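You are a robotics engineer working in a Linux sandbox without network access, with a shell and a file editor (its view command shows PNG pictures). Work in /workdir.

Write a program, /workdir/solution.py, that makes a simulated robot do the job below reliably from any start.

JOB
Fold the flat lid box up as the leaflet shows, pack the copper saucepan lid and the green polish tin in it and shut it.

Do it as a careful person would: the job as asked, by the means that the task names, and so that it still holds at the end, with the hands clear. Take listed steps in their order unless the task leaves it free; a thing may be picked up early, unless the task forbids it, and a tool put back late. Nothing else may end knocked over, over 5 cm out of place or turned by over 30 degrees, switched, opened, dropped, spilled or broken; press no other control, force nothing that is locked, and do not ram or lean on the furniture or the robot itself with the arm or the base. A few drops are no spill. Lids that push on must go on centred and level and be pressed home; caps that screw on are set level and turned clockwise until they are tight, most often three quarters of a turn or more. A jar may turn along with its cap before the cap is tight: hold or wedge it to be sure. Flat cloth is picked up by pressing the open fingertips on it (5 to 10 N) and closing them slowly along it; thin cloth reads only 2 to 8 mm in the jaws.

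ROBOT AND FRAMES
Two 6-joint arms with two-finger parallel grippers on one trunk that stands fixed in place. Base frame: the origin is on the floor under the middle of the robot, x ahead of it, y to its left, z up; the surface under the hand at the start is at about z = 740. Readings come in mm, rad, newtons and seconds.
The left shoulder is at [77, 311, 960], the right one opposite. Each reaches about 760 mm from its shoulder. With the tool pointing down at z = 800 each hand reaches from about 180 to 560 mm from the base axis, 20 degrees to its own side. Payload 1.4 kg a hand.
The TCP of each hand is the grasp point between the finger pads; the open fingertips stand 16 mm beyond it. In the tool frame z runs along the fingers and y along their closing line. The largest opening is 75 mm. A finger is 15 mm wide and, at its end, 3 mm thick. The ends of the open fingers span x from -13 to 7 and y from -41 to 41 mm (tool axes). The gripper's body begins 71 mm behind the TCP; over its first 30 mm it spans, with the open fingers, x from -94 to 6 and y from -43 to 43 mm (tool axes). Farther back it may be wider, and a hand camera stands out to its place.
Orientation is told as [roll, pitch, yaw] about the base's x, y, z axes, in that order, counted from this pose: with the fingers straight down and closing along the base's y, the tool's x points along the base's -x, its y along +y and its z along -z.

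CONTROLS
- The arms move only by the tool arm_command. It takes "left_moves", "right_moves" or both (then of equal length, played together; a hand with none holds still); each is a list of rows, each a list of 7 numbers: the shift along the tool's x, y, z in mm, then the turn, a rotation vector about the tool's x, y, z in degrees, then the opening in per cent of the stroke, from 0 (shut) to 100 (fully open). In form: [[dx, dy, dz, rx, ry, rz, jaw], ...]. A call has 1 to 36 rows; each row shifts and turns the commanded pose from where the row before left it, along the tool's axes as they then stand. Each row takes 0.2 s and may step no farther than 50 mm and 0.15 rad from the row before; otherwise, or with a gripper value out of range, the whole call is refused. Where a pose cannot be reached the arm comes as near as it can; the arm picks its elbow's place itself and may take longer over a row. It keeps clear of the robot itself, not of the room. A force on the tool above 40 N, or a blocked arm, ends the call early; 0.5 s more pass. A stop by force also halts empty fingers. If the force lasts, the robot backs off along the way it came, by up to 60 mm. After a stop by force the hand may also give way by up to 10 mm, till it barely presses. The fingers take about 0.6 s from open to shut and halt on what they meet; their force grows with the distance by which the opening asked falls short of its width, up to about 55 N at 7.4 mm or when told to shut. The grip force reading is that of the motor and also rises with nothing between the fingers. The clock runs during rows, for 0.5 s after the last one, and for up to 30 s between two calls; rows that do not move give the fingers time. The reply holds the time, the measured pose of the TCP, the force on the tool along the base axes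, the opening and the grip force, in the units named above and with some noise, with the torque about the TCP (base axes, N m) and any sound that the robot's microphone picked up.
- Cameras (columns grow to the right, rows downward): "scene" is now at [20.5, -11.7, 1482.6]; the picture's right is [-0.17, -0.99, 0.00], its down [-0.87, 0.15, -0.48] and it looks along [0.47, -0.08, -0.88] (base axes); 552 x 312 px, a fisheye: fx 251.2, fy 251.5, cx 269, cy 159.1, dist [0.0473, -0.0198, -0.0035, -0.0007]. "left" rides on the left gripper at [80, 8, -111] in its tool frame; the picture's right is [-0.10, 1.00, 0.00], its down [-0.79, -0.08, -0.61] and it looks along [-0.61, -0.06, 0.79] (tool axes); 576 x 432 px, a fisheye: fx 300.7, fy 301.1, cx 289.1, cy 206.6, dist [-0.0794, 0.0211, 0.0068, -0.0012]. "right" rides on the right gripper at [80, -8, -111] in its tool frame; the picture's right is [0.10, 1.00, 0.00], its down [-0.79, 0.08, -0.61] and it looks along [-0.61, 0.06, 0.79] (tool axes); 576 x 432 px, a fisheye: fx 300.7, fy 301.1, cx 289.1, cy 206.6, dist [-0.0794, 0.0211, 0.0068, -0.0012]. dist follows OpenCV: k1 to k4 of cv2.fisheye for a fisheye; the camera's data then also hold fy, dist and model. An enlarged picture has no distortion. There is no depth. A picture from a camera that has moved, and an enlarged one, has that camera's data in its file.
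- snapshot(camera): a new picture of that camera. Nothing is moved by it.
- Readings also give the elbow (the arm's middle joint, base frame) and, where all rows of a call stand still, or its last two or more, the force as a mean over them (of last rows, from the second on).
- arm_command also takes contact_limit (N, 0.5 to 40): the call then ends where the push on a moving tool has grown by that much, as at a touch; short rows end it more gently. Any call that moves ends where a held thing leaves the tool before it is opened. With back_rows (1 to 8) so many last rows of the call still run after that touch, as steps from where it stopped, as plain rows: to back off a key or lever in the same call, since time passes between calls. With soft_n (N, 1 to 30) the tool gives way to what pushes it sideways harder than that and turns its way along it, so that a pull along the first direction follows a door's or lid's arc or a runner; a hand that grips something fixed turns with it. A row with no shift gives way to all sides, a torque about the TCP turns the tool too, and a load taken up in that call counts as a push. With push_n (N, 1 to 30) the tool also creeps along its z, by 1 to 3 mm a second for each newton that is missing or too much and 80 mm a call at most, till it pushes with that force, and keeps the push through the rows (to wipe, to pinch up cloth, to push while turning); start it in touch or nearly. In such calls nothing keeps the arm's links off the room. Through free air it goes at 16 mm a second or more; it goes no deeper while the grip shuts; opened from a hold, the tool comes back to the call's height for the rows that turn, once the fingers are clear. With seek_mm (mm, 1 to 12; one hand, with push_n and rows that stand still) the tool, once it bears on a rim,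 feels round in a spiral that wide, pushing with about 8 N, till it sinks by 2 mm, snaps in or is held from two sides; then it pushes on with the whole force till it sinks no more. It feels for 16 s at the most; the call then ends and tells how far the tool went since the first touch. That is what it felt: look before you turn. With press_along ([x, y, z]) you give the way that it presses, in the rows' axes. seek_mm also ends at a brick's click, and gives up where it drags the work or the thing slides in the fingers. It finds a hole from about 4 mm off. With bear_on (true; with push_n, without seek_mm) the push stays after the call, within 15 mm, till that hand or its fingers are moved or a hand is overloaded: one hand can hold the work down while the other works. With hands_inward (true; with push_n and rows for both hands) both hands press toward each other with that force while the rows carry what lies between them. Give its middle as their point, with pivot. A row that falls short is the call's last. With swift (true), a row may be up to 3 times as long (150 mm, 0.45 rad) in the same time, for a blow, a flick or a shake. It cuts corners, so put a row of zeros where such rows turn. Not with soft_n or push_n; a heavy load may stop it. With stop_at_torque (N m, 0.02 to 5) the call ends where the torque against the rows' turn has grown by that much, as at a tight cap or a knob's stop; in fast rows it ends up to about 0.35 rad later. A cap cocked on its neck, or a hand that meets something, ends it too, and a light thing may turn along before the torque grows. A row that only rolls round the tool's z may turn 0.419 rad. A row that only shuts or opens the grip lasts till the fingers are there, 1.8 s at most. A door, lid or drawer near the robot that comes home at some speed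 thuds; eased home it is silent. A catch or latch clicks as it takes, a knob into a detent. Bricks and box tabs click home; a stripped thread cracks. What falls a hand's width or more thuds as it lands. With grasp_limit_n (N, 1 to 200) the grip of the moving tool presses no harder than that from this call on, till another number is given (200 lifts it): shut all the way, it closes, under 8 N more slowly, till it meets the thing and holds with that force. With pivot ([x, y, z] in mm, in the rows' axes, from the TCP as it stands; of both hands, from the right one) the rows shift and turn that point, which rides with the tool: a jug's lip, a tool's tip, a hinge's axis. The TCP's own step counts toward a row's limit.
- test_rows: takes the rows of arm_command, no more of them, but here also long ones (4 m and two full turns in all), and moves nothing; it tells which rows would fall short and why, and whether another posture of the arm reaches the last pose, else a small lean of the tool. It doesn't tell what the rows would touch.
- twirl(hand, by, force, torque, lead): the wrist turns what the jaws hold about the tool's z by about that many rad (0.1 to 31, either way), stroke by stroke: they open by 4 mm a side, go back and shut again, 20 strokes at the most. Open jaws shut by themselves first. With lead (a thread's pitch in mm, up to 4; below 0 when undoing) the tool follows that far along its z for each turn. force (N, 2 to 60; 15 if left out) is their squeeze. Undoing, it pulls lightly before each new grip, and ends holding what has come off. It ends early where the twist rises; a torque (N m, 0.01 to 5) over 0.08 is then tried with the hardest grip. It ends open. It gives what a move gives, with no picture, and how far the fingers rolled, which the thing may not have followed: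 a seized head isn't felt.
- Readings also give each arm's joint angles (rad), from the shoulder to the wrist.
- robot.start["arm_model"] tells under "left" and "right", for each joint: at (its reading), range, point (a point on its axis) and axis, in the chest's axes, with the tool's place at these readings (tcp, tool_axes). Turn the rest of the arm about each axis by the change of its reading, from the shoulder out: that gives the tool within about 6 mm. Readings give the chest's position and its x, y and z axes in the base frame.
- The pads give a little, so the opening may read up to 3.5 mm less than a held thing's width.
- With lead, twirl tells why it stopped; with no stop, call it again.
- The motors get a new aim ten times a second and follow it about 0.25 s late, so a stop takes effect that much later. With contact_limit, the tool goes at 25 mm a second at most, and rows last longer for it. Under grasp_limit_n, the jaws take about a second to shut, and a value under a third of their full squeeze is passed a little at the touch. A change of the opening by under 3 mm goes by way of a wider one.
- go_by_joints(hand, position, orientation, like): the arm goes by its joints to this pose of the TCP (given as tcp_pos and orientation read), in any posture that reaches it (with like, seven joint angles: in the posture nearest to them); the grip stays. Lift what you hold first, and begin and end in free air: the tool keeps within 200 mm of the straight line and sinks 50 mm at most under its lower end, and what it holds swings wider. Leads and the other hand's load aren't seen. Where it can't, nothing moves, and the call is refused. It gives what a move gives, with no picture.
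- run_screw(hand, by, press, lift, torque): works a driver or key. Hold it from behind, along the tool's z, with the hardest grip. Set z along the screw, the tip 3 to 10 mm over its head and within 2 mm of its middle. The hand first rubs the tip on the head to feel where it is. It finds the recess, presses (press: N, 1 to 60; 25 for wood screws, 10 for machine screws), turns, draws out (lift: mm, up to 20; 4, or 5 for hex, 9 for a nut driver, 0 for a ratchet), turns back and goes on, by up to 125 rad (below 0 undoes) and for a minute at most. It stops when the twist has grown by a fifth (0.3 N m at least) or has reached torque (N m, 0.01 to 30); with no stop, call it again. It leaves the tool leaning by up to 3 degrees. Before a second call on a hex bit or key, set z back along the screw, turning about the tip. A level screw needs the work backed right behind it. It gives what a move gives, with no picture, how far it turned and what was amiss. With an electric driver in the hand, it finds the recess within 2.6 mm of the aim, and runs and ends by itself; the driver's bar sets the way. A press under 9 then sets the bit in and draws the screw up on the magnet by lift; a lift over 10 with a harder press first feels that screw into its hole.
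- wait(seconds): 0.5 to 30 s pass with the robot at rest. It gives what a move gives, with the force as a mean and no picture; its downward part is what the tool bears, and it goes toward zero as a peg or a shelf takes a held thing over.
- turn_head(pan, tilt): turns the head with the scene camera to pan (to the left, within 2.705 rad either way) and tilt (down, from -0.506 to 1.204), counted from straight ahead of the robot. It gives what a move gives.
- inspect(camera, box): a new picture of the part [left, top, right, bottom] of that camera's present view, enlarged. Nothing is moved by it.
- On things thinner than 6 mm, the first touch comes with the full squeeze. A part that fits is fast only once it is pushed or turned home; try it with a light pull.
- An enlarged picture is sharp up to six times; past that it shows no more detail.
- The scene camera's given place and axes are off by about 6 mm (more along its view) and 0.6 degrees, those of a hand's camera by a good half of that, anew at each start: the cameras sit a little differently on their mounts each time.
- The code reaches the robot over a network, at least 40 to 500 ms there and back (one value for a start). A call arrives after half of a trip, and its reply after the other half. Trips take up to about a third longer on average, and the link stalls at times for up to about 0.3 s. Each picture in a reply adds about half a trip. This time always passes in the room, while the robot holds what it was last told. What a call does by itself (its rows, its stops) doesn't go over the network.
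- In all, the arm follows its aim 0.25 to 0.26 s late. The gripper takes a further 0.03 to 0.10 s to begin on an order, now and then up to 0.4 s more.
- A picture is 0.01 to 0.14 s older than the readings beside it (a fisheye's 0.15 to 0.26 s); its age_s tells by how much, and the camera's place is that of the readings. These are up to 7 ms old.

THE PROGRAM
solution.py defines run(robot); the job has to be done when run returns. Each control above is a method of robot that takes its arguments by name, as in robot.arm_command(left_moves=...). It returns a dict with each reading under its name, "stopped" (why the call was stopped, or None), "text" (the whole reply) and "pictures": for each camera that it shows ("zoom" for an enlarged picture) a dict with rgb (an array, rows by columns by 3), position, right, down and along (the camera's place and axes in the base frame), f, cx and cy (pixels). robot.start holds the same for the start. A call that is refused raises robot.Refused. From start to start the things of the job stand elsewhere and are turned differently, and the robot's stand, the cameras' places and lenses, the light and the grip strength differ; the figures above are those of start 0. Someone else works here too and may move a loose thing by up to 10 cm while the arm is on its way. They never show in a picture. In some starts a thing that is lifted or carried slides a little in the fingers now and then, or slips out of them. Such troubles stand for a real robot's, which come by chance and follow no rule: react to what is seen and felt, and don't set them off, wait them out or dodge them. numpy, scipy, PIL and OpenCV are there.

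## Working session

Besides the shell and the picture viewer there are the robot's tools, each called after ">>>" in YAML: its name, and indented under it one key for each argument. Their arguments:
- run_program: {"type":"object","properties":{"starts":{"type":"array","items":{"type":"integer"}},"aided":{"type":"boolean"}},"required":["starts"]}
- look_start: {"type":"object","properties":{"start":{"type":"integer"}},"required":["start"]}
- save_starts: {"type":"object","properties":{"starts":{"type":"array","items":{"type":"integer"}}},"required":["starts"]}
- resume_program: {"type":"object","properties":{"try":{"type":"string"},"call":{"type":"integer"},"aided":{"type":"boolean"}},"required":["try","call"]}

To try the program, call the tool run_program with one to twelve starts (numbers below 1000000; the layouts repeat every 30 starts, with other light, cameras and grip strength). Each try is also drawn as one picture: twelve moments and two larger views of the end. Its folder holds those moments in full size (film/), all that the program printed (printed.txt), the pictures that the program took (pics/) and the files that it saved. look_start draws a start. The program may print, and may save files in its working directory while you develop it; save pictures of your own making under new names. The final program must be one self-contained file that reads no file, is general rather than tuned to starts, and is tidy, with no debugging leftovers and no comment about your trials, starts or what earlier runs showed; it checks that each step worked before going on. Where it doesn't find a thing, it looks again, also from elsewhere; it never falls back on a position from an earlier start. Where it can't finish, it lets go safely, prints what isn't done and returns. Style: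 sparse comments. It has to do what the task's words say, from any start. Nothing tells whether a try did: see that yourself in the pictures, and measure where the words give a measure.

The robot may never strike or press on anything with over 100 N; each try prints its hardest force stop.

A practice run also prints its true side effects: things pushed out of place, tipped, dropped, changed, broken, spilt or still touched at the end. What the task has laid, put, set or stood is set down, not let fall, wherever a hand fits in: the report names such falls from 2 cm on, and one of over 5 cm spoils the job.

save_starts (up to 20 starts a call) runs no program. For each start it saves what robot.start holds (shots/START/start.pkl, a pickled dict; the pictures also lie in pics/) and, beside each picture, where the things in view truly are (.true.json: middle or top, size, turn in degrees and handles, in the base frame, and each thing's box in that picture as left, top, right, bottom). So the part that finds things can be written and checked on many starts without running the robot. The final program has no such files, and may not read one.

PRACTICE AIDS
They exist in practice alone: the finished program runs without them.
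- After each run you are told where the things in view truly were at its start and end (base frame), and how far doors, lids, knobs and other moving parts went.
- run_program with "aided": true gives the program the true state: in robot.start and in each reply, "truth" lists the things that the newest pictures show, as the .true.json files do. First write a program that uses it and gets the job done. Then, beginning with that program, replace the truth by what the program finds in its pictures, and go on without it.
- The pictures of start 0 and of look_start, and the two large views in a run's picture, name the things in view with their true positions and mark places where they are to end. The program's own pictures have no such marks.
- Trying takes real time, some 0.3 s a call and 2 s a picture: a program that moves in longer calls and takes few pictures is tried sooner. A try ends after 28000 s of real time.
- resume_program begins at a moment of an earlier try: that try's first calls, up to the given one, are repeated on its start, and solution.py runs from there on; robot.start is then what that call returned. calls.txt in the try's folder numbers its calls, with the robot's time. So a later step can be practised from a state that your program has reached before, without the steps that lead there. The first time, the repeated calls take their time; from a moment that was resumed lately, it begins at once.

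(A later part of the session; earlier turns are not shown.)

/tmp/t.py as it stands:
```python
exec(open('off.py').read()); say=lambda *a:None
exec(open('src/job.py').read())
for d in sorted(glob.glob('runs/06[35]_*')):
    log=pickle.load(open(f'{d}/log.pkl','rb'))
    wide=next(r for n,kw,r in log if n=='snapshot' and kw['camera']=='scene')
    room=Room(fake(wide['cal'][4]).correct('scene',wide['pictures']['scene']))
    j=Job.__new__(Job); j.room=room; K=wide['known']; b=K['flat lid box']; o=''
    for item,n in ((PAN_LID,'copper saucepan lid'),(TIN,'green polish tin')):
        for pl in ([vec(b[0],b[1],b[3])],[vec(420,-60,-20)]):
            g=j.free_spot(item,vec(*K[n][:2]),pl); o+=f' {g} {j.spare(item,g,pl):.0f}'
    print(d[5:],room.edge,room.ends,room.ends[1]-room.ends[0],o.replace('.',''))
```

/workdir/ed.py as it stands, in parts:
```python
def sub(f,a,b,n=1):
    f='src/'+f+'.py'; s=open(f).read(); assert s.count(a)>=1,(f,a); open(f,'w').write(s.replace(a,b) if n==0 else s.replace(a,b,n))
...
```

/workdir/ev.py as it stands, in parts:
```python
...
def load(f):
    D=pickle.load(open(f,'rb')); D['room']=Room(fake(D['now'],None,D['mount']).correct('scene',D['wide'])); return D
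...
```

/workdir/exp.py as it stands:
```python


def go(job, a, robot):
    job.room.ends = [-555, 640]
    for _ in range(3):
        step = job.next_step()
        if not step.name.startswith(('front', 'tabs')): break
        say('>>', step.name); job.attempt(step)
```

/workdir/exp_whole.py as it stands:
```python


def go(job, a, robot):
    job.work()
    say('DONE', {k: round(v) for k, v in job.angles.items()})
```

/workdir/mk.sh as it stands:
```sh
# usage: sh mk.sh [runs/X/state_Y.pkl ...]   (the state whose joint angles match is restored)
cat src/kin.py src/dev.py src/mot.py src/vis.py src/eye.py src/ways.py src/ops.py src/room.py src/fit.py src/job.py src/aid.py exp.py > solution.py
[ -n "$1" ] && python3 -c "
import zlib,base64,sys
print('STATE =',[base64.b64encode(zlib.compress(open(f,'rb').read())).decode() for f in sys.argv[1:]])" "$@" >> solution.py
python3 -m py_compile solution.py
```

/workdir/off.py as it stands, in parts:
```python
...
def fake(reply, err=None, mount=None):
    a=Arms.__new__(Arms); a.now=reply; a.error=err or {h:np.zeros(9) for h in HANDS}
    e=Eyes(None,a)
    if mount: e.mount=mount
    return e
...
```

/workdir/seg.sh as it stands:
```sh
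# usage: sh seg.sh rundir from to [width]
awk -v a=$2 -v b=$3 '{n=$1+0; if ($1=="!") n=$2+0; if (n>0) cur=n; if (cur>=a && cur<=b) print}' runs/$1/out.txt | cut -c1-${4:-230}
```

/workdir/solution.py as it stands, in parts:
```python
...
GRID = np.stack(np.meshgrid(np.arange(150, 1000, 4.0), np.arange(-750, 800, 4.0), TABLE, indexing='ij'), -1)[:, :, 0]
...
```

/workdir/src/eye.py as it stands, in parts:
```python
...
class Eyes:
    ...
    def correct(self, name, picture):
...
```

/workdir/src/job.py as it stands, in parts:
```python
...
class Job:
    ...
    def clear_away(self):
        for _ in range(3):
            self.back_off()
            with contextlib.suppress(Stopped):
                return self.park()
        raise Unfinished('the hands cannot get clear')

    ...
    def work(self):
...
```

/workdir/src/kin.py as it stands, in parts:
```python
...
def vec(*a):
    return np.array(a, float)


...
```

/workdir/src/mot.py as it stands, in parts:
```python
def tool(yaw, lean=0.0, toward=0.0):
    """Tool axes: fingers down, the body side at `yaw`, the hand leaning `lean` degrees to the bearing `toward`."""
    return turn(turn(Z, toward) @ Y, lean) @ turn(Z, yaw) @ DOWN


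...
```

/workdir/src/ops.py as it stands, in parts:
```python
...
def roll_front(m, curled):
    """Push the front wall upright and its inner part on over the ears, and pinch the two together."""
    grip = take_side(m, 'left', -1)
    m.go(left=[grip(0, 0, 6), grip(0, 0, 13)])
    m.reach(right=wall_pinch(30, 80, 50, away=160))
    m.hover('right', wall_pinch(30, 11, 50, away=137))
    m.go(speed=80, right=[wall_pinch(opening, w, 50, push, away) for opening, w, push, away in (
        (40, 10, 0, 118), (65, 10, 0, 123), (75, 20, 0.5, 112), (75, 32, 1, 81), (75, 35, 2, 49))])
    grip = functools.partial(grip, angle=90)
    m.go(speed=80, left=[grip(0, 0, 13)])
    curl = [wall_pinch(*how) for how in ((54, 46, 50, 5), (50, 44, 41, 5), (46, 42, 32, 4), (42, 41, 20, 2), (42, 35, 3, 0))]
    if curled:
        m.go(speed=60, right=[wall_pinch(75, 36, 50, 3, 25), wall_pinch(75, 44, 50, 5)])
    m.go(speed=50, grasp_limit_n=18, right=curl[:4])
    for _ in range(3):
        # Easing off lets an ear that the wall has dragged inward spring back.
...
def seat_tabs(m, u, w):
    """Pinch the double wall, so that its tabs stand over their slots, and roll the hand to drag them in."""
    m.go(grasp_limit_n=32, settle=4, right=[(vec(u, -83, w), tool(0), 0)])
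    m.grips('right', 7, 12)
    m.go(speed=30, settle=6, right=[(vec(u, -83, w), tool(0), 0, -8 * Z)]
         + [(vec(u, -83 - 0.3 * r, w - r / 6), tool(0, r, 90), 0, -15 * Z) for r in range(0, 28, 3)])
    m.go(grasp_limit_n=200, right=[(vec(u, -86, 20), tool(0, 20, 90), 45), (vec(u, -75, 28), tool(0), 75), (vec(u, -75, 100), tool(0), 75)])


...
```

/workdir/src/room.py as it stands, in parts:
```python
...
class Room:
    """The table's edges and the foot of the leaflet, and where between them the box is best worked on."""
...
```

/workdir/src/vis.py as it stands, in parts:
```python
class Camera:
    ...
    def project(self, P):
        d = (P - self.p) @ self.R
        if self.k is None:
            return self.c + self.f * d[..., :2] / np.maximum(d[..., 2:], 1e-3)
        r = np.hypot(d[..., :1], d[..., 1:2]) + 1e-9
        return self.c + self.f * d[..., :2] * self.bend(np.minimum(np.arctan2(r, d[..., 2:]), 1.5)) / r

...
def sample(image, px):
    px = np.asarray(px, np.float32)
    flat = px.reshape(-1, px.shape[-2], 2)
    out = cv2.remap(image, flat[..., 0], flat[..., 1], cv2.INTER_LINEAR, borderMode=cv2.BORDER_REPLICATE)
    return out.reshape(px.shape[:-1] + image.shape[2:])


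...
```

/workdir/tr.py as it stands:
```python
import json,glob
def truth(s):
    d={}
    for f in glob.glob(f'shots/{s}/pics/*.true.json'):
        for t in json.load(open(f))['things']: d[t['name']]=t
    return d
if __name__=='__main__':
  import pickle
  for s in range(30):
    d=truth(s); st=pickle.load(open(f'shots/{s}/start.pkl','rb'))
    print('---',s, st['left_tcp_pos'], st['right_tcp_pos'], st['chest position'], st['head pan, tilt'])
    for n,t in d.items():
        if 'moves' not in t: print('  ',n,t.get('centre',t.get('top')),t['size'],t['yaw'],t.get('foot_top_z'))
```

```bash
cd /workdir && sh seg.sh 065_start34 66 104 175
```

```text
66 prise r at [-126.6 -46.9 12.7] o51.7 g5 err [-14 -5 11] F [2 3 15]  | 437,12,0 S-=22
67 prise r at [-126.5 -47.2 12.4] o51.4 g16 err [-14 -5 12] F [-4 0 16]  |
68 prise r at [-126.7 -47.2 12.3] o51.4 g16 err [-14 -6 13] F [-5 1 18]  |
69 prise r at [-126.7 -47.2 12.3] o51.4 g16 err [-14 -5 13] F [-4 2 19]  |
70 prise r at [-139.8 -45.7 4.7] o74.9 g0 err [-8 -3 -0] F [3 3 2]  | 444,12,1 y17 S-=6
71 prise r at [-132.5 -41.6 78.1] o75.0 g0 err [-1 1 -2] F [0 -0 -2]  | 444,12,0
72 fold_side r at [-135.3 -40.7 89.2] o75.0 g0 err [-0 -1 -1] F [1 2 1]  |
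  seen [444.4  12.4  17.1] d[ 0.5 -0.6 -0.2] [138]
74 fold_side l at [9.6 21.6 92.2] o0.0 g46 err [-1 0 -1] F [-5 4 -0] gap58 |
75 pin l at [8.7 22.6 5.4] o0.0 g45 err [10 -24 22] F [-1 7 27]  | 446,10,0
76 pin l at [8.4 23.1 6.3] o0.0 g45 err [10 -24 20] F [-0 3 19]  |
77 hover r at [-131.1 -41.7 23.4] o75.0 g0 err [-1 -2 0] F [-0 1 3]  |
78 fold_side r at [-118 -42.9 12.7] o75.0 g1 err [-22 -4 -8] F [-10 -2 3] gap43 |
79 fold_side r at [-79.6 -36.4 55 ] o21.8 g0 err [-1 0 1] F [-5 -1 -0] gap43 | 451,10,0 y18 S-=17
80 fold_side r at [-49.8 -40.4 28.9] o21.8 g0 err [-0 1 1] F [-6 -1 2] gap25 |
81 fold_side r at [-61.3 -39.3 22.8] o21.8 g0 err [-2 -0 -1] F [5 1 -2] gap23 |
82 fold_side r at [-59.2 -36.8 25.1] o21.8 g0 err [-1 0 -1] F [-0 -0 -2] gap21 |
83 fold_side r at [-123.1 -36 104.5] o21.8 g0 err [0 0 -0] F [-0 -0 -2]  |
84 unpin l at [ 3.7 25.3 100.2] o0.0 g45 err [-1 0 -3] F [0 -0 -4] gap46 |
  seen [450.   10.5  18.1] d[-0.9 -0.5 -0.3] S-=18/17 [0]
== MARK sides_up0 call 86 time 130.9 | 451,10,0 y18 t0 
>> sides up 1
plan [450.   10.5  18.1] -> [450.   10.5  18.1] -127 None
plan [450.   10.5  18.1] -> [450.   10.5  18.1] -42 None
plan [450.   10.5  18.1] -> [450.   10.5  18.1] 18 None
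{'s': -1, 'hand': 'right', 'flat': np.False_, 'roll': 12, 'lean': 4, 'yaw': 90}
plan [450.   10.5  18.1] -> [450.   10.5  18.1] 18 None
89 fold_side r at [-130.3 -42.7 93.3] o74.9 g0 err [-0 -1 3] F [0 -0 3]  |
  seen [449.5   9.5  17.8] d[-1.4 -1.5 -0.6] [140]
91 fold_side l at [8.8 21.2 93.9] o0.0 g45 err [0 0 1] F [-6 5 1] gap57 |
92 pin l at [7.3 21.7 5.7] o0.0 g46 err [10 -25 24] F [-1 5 24]  | 453,8,0
93 pin l at [7 21.7 5.8] o0.0 g46 err [10 -25 22] F [-2 4 22]  |
94 pin l at [7 21.7 6.2] o0.0 g45 err [10 -25 22] F [-0 3 20]  |
95 hover r at [-132 -40.3 22.1] o74.9 g0 err [0 -1 1] F [0 0 3]  |
96 fold_side r at [-130 -42.1 10.4] o75.0 g1 err [-32 -3 -9] F [-12 -2 12] gap43 |
97 fold_side r at [-94.2 -41.1 51 ] o22.2 g1 err [-18 -3 -2] F [-9 -1 2] gap44 | 454,7,0 S-=86
98 fold_side r at [-67 -41.7 28 ] o22.2 g2 err [-20 1 1] F [-10 0 5] gap25 | S-=136 FE-=-3 BE-=-3
99 fold_side r at [-65.2 -41.2 25.5] o22.4 g2 err [-27 -2 2] F [-10 -2 10] gap22 | S-=140 FE-=-10 BE-=-10
100 fold_side r at [-63.9 -40.2 24.1] o22.6 g4 err [-34 -3 1] F [-11 -4 11] gap20 | S-=142 FE-=-16 BE-=-16
101 fold_side r at [-120.7 -36.9 102.2] o22.1 g0 err [0 1 -1] F [-2 -0 -4]  | S-=82 FE-=-2 BE-=-2
102 unpin l at [ 5.1 24 100.3] o0.0 g46 err [-1 -1 -2] F [0 0 -2] gap46 |
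  seen [453.5   7.7  18.1] d[-0.3 -0.3 -0.3] S-=81/82 [0]
== MARK sides_up1 call 104 time 167.8 | 454,7,0 y18 t0 
>> sides up 2
plan [453.5   7.7  18.1] -> [370. -48.  -4.] 9 ['left', -1, 90]
{'s': 1, 'hand': 'right', 'flat': np.True_, 'roll': 12, 'lean': 4, 'yaw': 90}
plan [453.5   7.7  18.1] -> [370. -48.  -4.] 9 ['left', -1, 90]
```

```bash
cd /workdir && cat off.py; ls -t *.py | head -5; cat t.py | head -40; cat ed.py; ls runs/065_start37 runs/065_start37/pics | head -40
```

```text
# offline helpers: exec(open('off.py').read())
import pickle,sys,glob
for f in ('kin','mot','vis','eye','ways','ops','room','fit'): exec(open(f'src/{f}.py').read())
np.set_printoptions(precision=1,suppress=True,linewidth=200)
from tr import truth
def fake(reply, err=None, mount=None):
    a=Arms.__new__(Arms); a.now=reply; a.error=err or {h:np.zeros(9) for h in HANDS}
    e=Eyes(None,a)
    if mount: e.mount=mount
    return e
def shot(s):
    st=pickle.load(open(f'shots/{s}/start.pkl','rb')); return fake(st).correct('scene',st['pictures']['scene'])
def worst(room,pl,sc):
    o=''
    for h in HANDS:
        L=[(leeway(h,*in_room(pl,h,*st[h])[:2]),i) for i,st in enumerate(sc) if h in st]
        if not L: continue
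        l,i=min(L); t,A,_=in_room(pl,h,*sc[i][h]); q,sp=inverse(h,t-A@TIP,A); m=np.minimum(q-LIMITS[:,0],LIMITS[:,1]-q)
        o+=f" {h[0]}:{l:.0f}@{i}({'reach' if sp<120*m.min() else 'q%d'%(m.argmin()+1)})"
    e=[room.ease(pl,st) for st in sc]
    return o+f' all:{min(e):.0f}@{np.argmin(e)}'
solution.py
exp.py
exp_whole.py
t.py
evv.py
import os; src=open('solution.py').read(); os.chdir('/tmp'); exec(src); os.chdir('/workdir')
import time
say=print
D=pickle.load(open('data/057_start39.pkl','rb'))
class Rb:
    truth={}; fresh={}
    def wait(s,**k): return D['now']
    def turn_head(s,**k): pass
    def snapshot(s,**k): return {'pictures':{'scene':D['wide']}}
    def inspect(s,**k): return {'pictures':{'zoom':o['pic']}}
j=Job(Rb()); j.park=lambda:None; o=D['obs'][0]; j.survey()
for o in D['obs'][1:]:
    j.arms.now=o['now']; j.arms.error=o['err']; t=time.time()
    if abs(o['place0']-j.place).max()>8: j.place=o['place0']
    j.pressed=j.arms.clicked=True
    st=j.next_step(); j.observe(st.aims if o['mark'] else {}, bool(o['mark'])); 
    if o['mark']: print(o['mark'],st.name,round(time.time()-t,1))
print(j.next_step(), j.opening())
def sub(f,a,b,n=1):
    f='src/'+f+'.py'; s=open(f).read(); assert s.count(a)>=1,(f,a); open(f,'w').write(s.replace(a,b) if n==0 else s.replace(a,b,n))
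def fn(f,name,new,indent=''):
    """replace a whole def (or append when missing)"""
    import re
    f='src/'+f+'.py'; s=open(f).read()
    m=re.search(r'^'+indent+r'def '+name+r'\(.*?\n(?=\n*(?:'+(indent+r'\S|' if indent else '')+r'\S|\Z))',s,re.S|re.M)
    assert m,name
    new=new.strip('\n')+'\n' if new else ''
    open(f,'w').write(s[:m.start()]+new+(s[m.end():] if new else s[m.end():].lstrip('\n')))
runs/065_start37:
calls.txt
film
film.png
log.pkl
out.txt
pics
printed.txt
solution.py
state_back_ears_in0.pkl
state_back_ears_in1.pkl
state_back_ears_in2.pkl
state_back_ears_in3.pkl
state_back_ears_in4.pkl
state_blank_found0.pkl
state_end.pkl
state_front_ears_in0.pkl
state_left_hand_calibrated0.pkl
state_right_hand_calibrated0.pkl
state_sides_up0.pkl
state_sides_up1.pkl

runs/065_start37/pics:
000_left.json
000_left.png
000_right.json
000_right.png
000_scene.json
000_scene.png
004_scene.json
004_scene.png
005_zoom.json
005_zoom.png
007_zoom.json
007_zoom.png
010_left.json
010_left.png
012_left.json
012_left.png
015_left.json
```

```bash
cd /workdir && cat > t4.py <<'E'
exec(open('off.py').read())
import matplotlib
ims=[]
for d in ('063_start78','065_start37','065_start108','065_start92'):
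    L=pickle.load(open(f'runs/{d}/log.pkl','rb'))
    now=None
    for name,kw,r in L:
        if 'left_tcp_pos' in r: now=r
        if name=='snapshot': break
    st=pickle.load(open(f'runs/{d}/state_blank_found0.pkl','rb'))
    cam=fake(now,mount=st[2]['mount']).correct('scene',r['pictures']['scene'])
    room=Room(cam); print(d,room.edge,room.ends)
    im=sample(cam.rgb,cam.project(GRID)).copy()
    for e in room.ends: im[::4,int((e+750)/4)]=(255,0,0)
    ims.append(im[::-1,::-1])
cv2.imwrite('pics/ends2.png',cv2.resize(np.vstack([np.hstack(ims[:2]),np.hstack(ims[2:])]),None,fx=1.6,fy=1.6)[...,::-1])
E
sed -i '/matplotlib/d' t4.py; python3 t4.py
```

```text
063_start78 322.0 [np.float64(-450.0), np.float64(754.0)]
065_start37 226.0 [np.float64(-502.0), np.float64(702.0)]
065_start108 330.0 [np.float64(-442.0), np.float64(758.0)]
065_start92 286.0 [np.float64(-654.0), np.float64(542.0)]
```

View /workdir/pics/ends2.png

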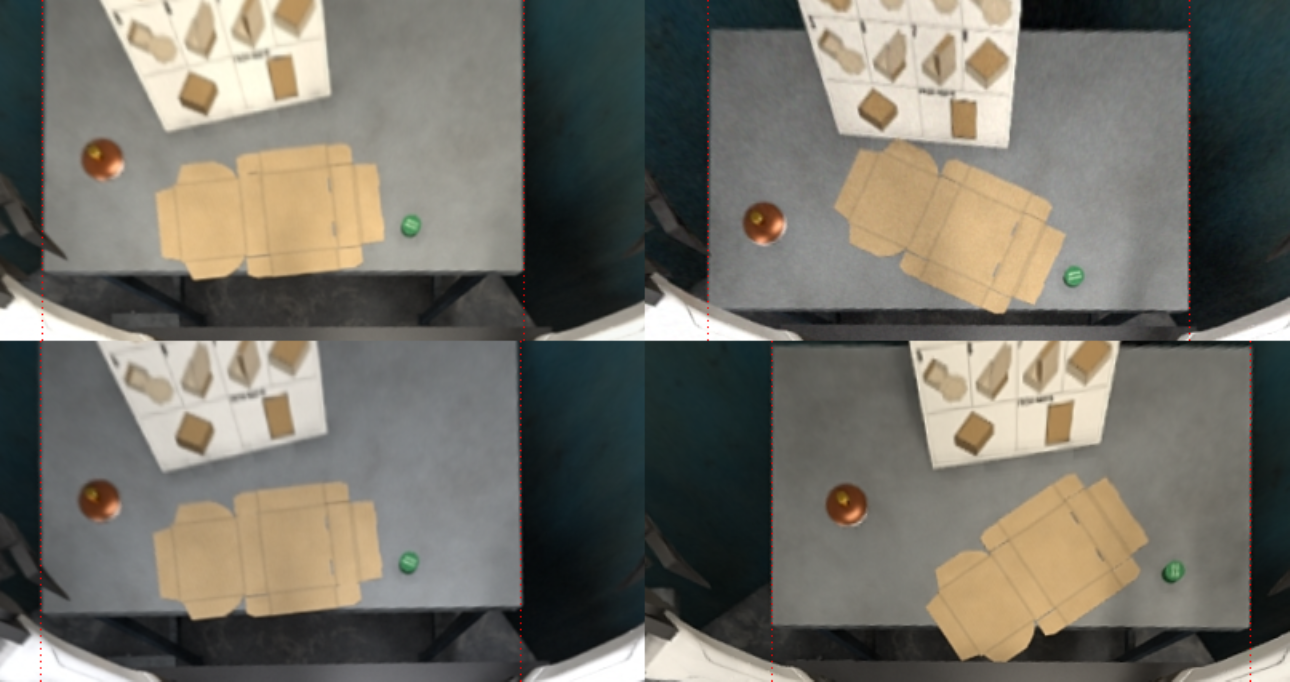

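```bash
cd /workdir && cp -r src old/src12 && cat > /tmp/e.py <<'E'
from ed import *
sub('ops',"(40, 10, 0, 118), (65, 10, 0, 123), (75, 20, 0.5, 112),","(35, 12, 0, 127), (40, 12, 0, 118), (48, 12, 0, 119), (56, 13, 0, 121), (65, 14, 0, 122), (75, 22, 0.5, 112),")
sub('ops',"""    m.go(grasp_limit_n=200, right=[(vec(u, -86, 20), tool(0, 20, 90), 45), (vec(u, -75, 28), tool(0), 75), (vec(u, -75, 100), tool(0), 75)])""",
"""    m.go(grasp_limit_n=200, right=[(vec(u, v, w), tool(0, roll, 90), opening) for v, w, roll, opening in (
        (-89, 18, 24, 22), (-88, 20, 22, 30), (-86, 22, 20, 45), (-75, 28, 0, 75), (-75, 100, 0, 75))])""")
E
PYTHONPATH=. python3 /tmp/e.py
cat > src/main.py <<'E'


def run(robot):
    job = Job(robot)
    try:
        job.work()
        print('The box is folded, packed and shut.')
    except (Unfinished, robot.Refused) as why:
        with contextlib.suppress(Unfinished, robot.Refused):
            job.clear_away()
        print(f'Stopped: {why}. Not done: {", ".join(job.left_to_do())}.')
E
cat > fin.py <<'E'
import re, py_compile
s = ''.join(open(f'src/{f}.py').read() for f in ('kin', 'mot', 'vis', 'eye', 'ways', 'ops', 'room', 'fit', 'job', 'main'))
s = ''.join(l for l in s.splitlines(True) if not re.match(r'\s*(say|mark)\(', l))
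assert not re.search(r'\b(say|mark|truth|compare)\b', s)
open('final.py', 'w').write(s)
py_compile.compile('final.py', doraise=True)
print(len(s.splitlines()), 'lines')
E
python3 fin.py; cp exp_whole.py exp.py && sh mk.sh
```

```text
1656 lines
```

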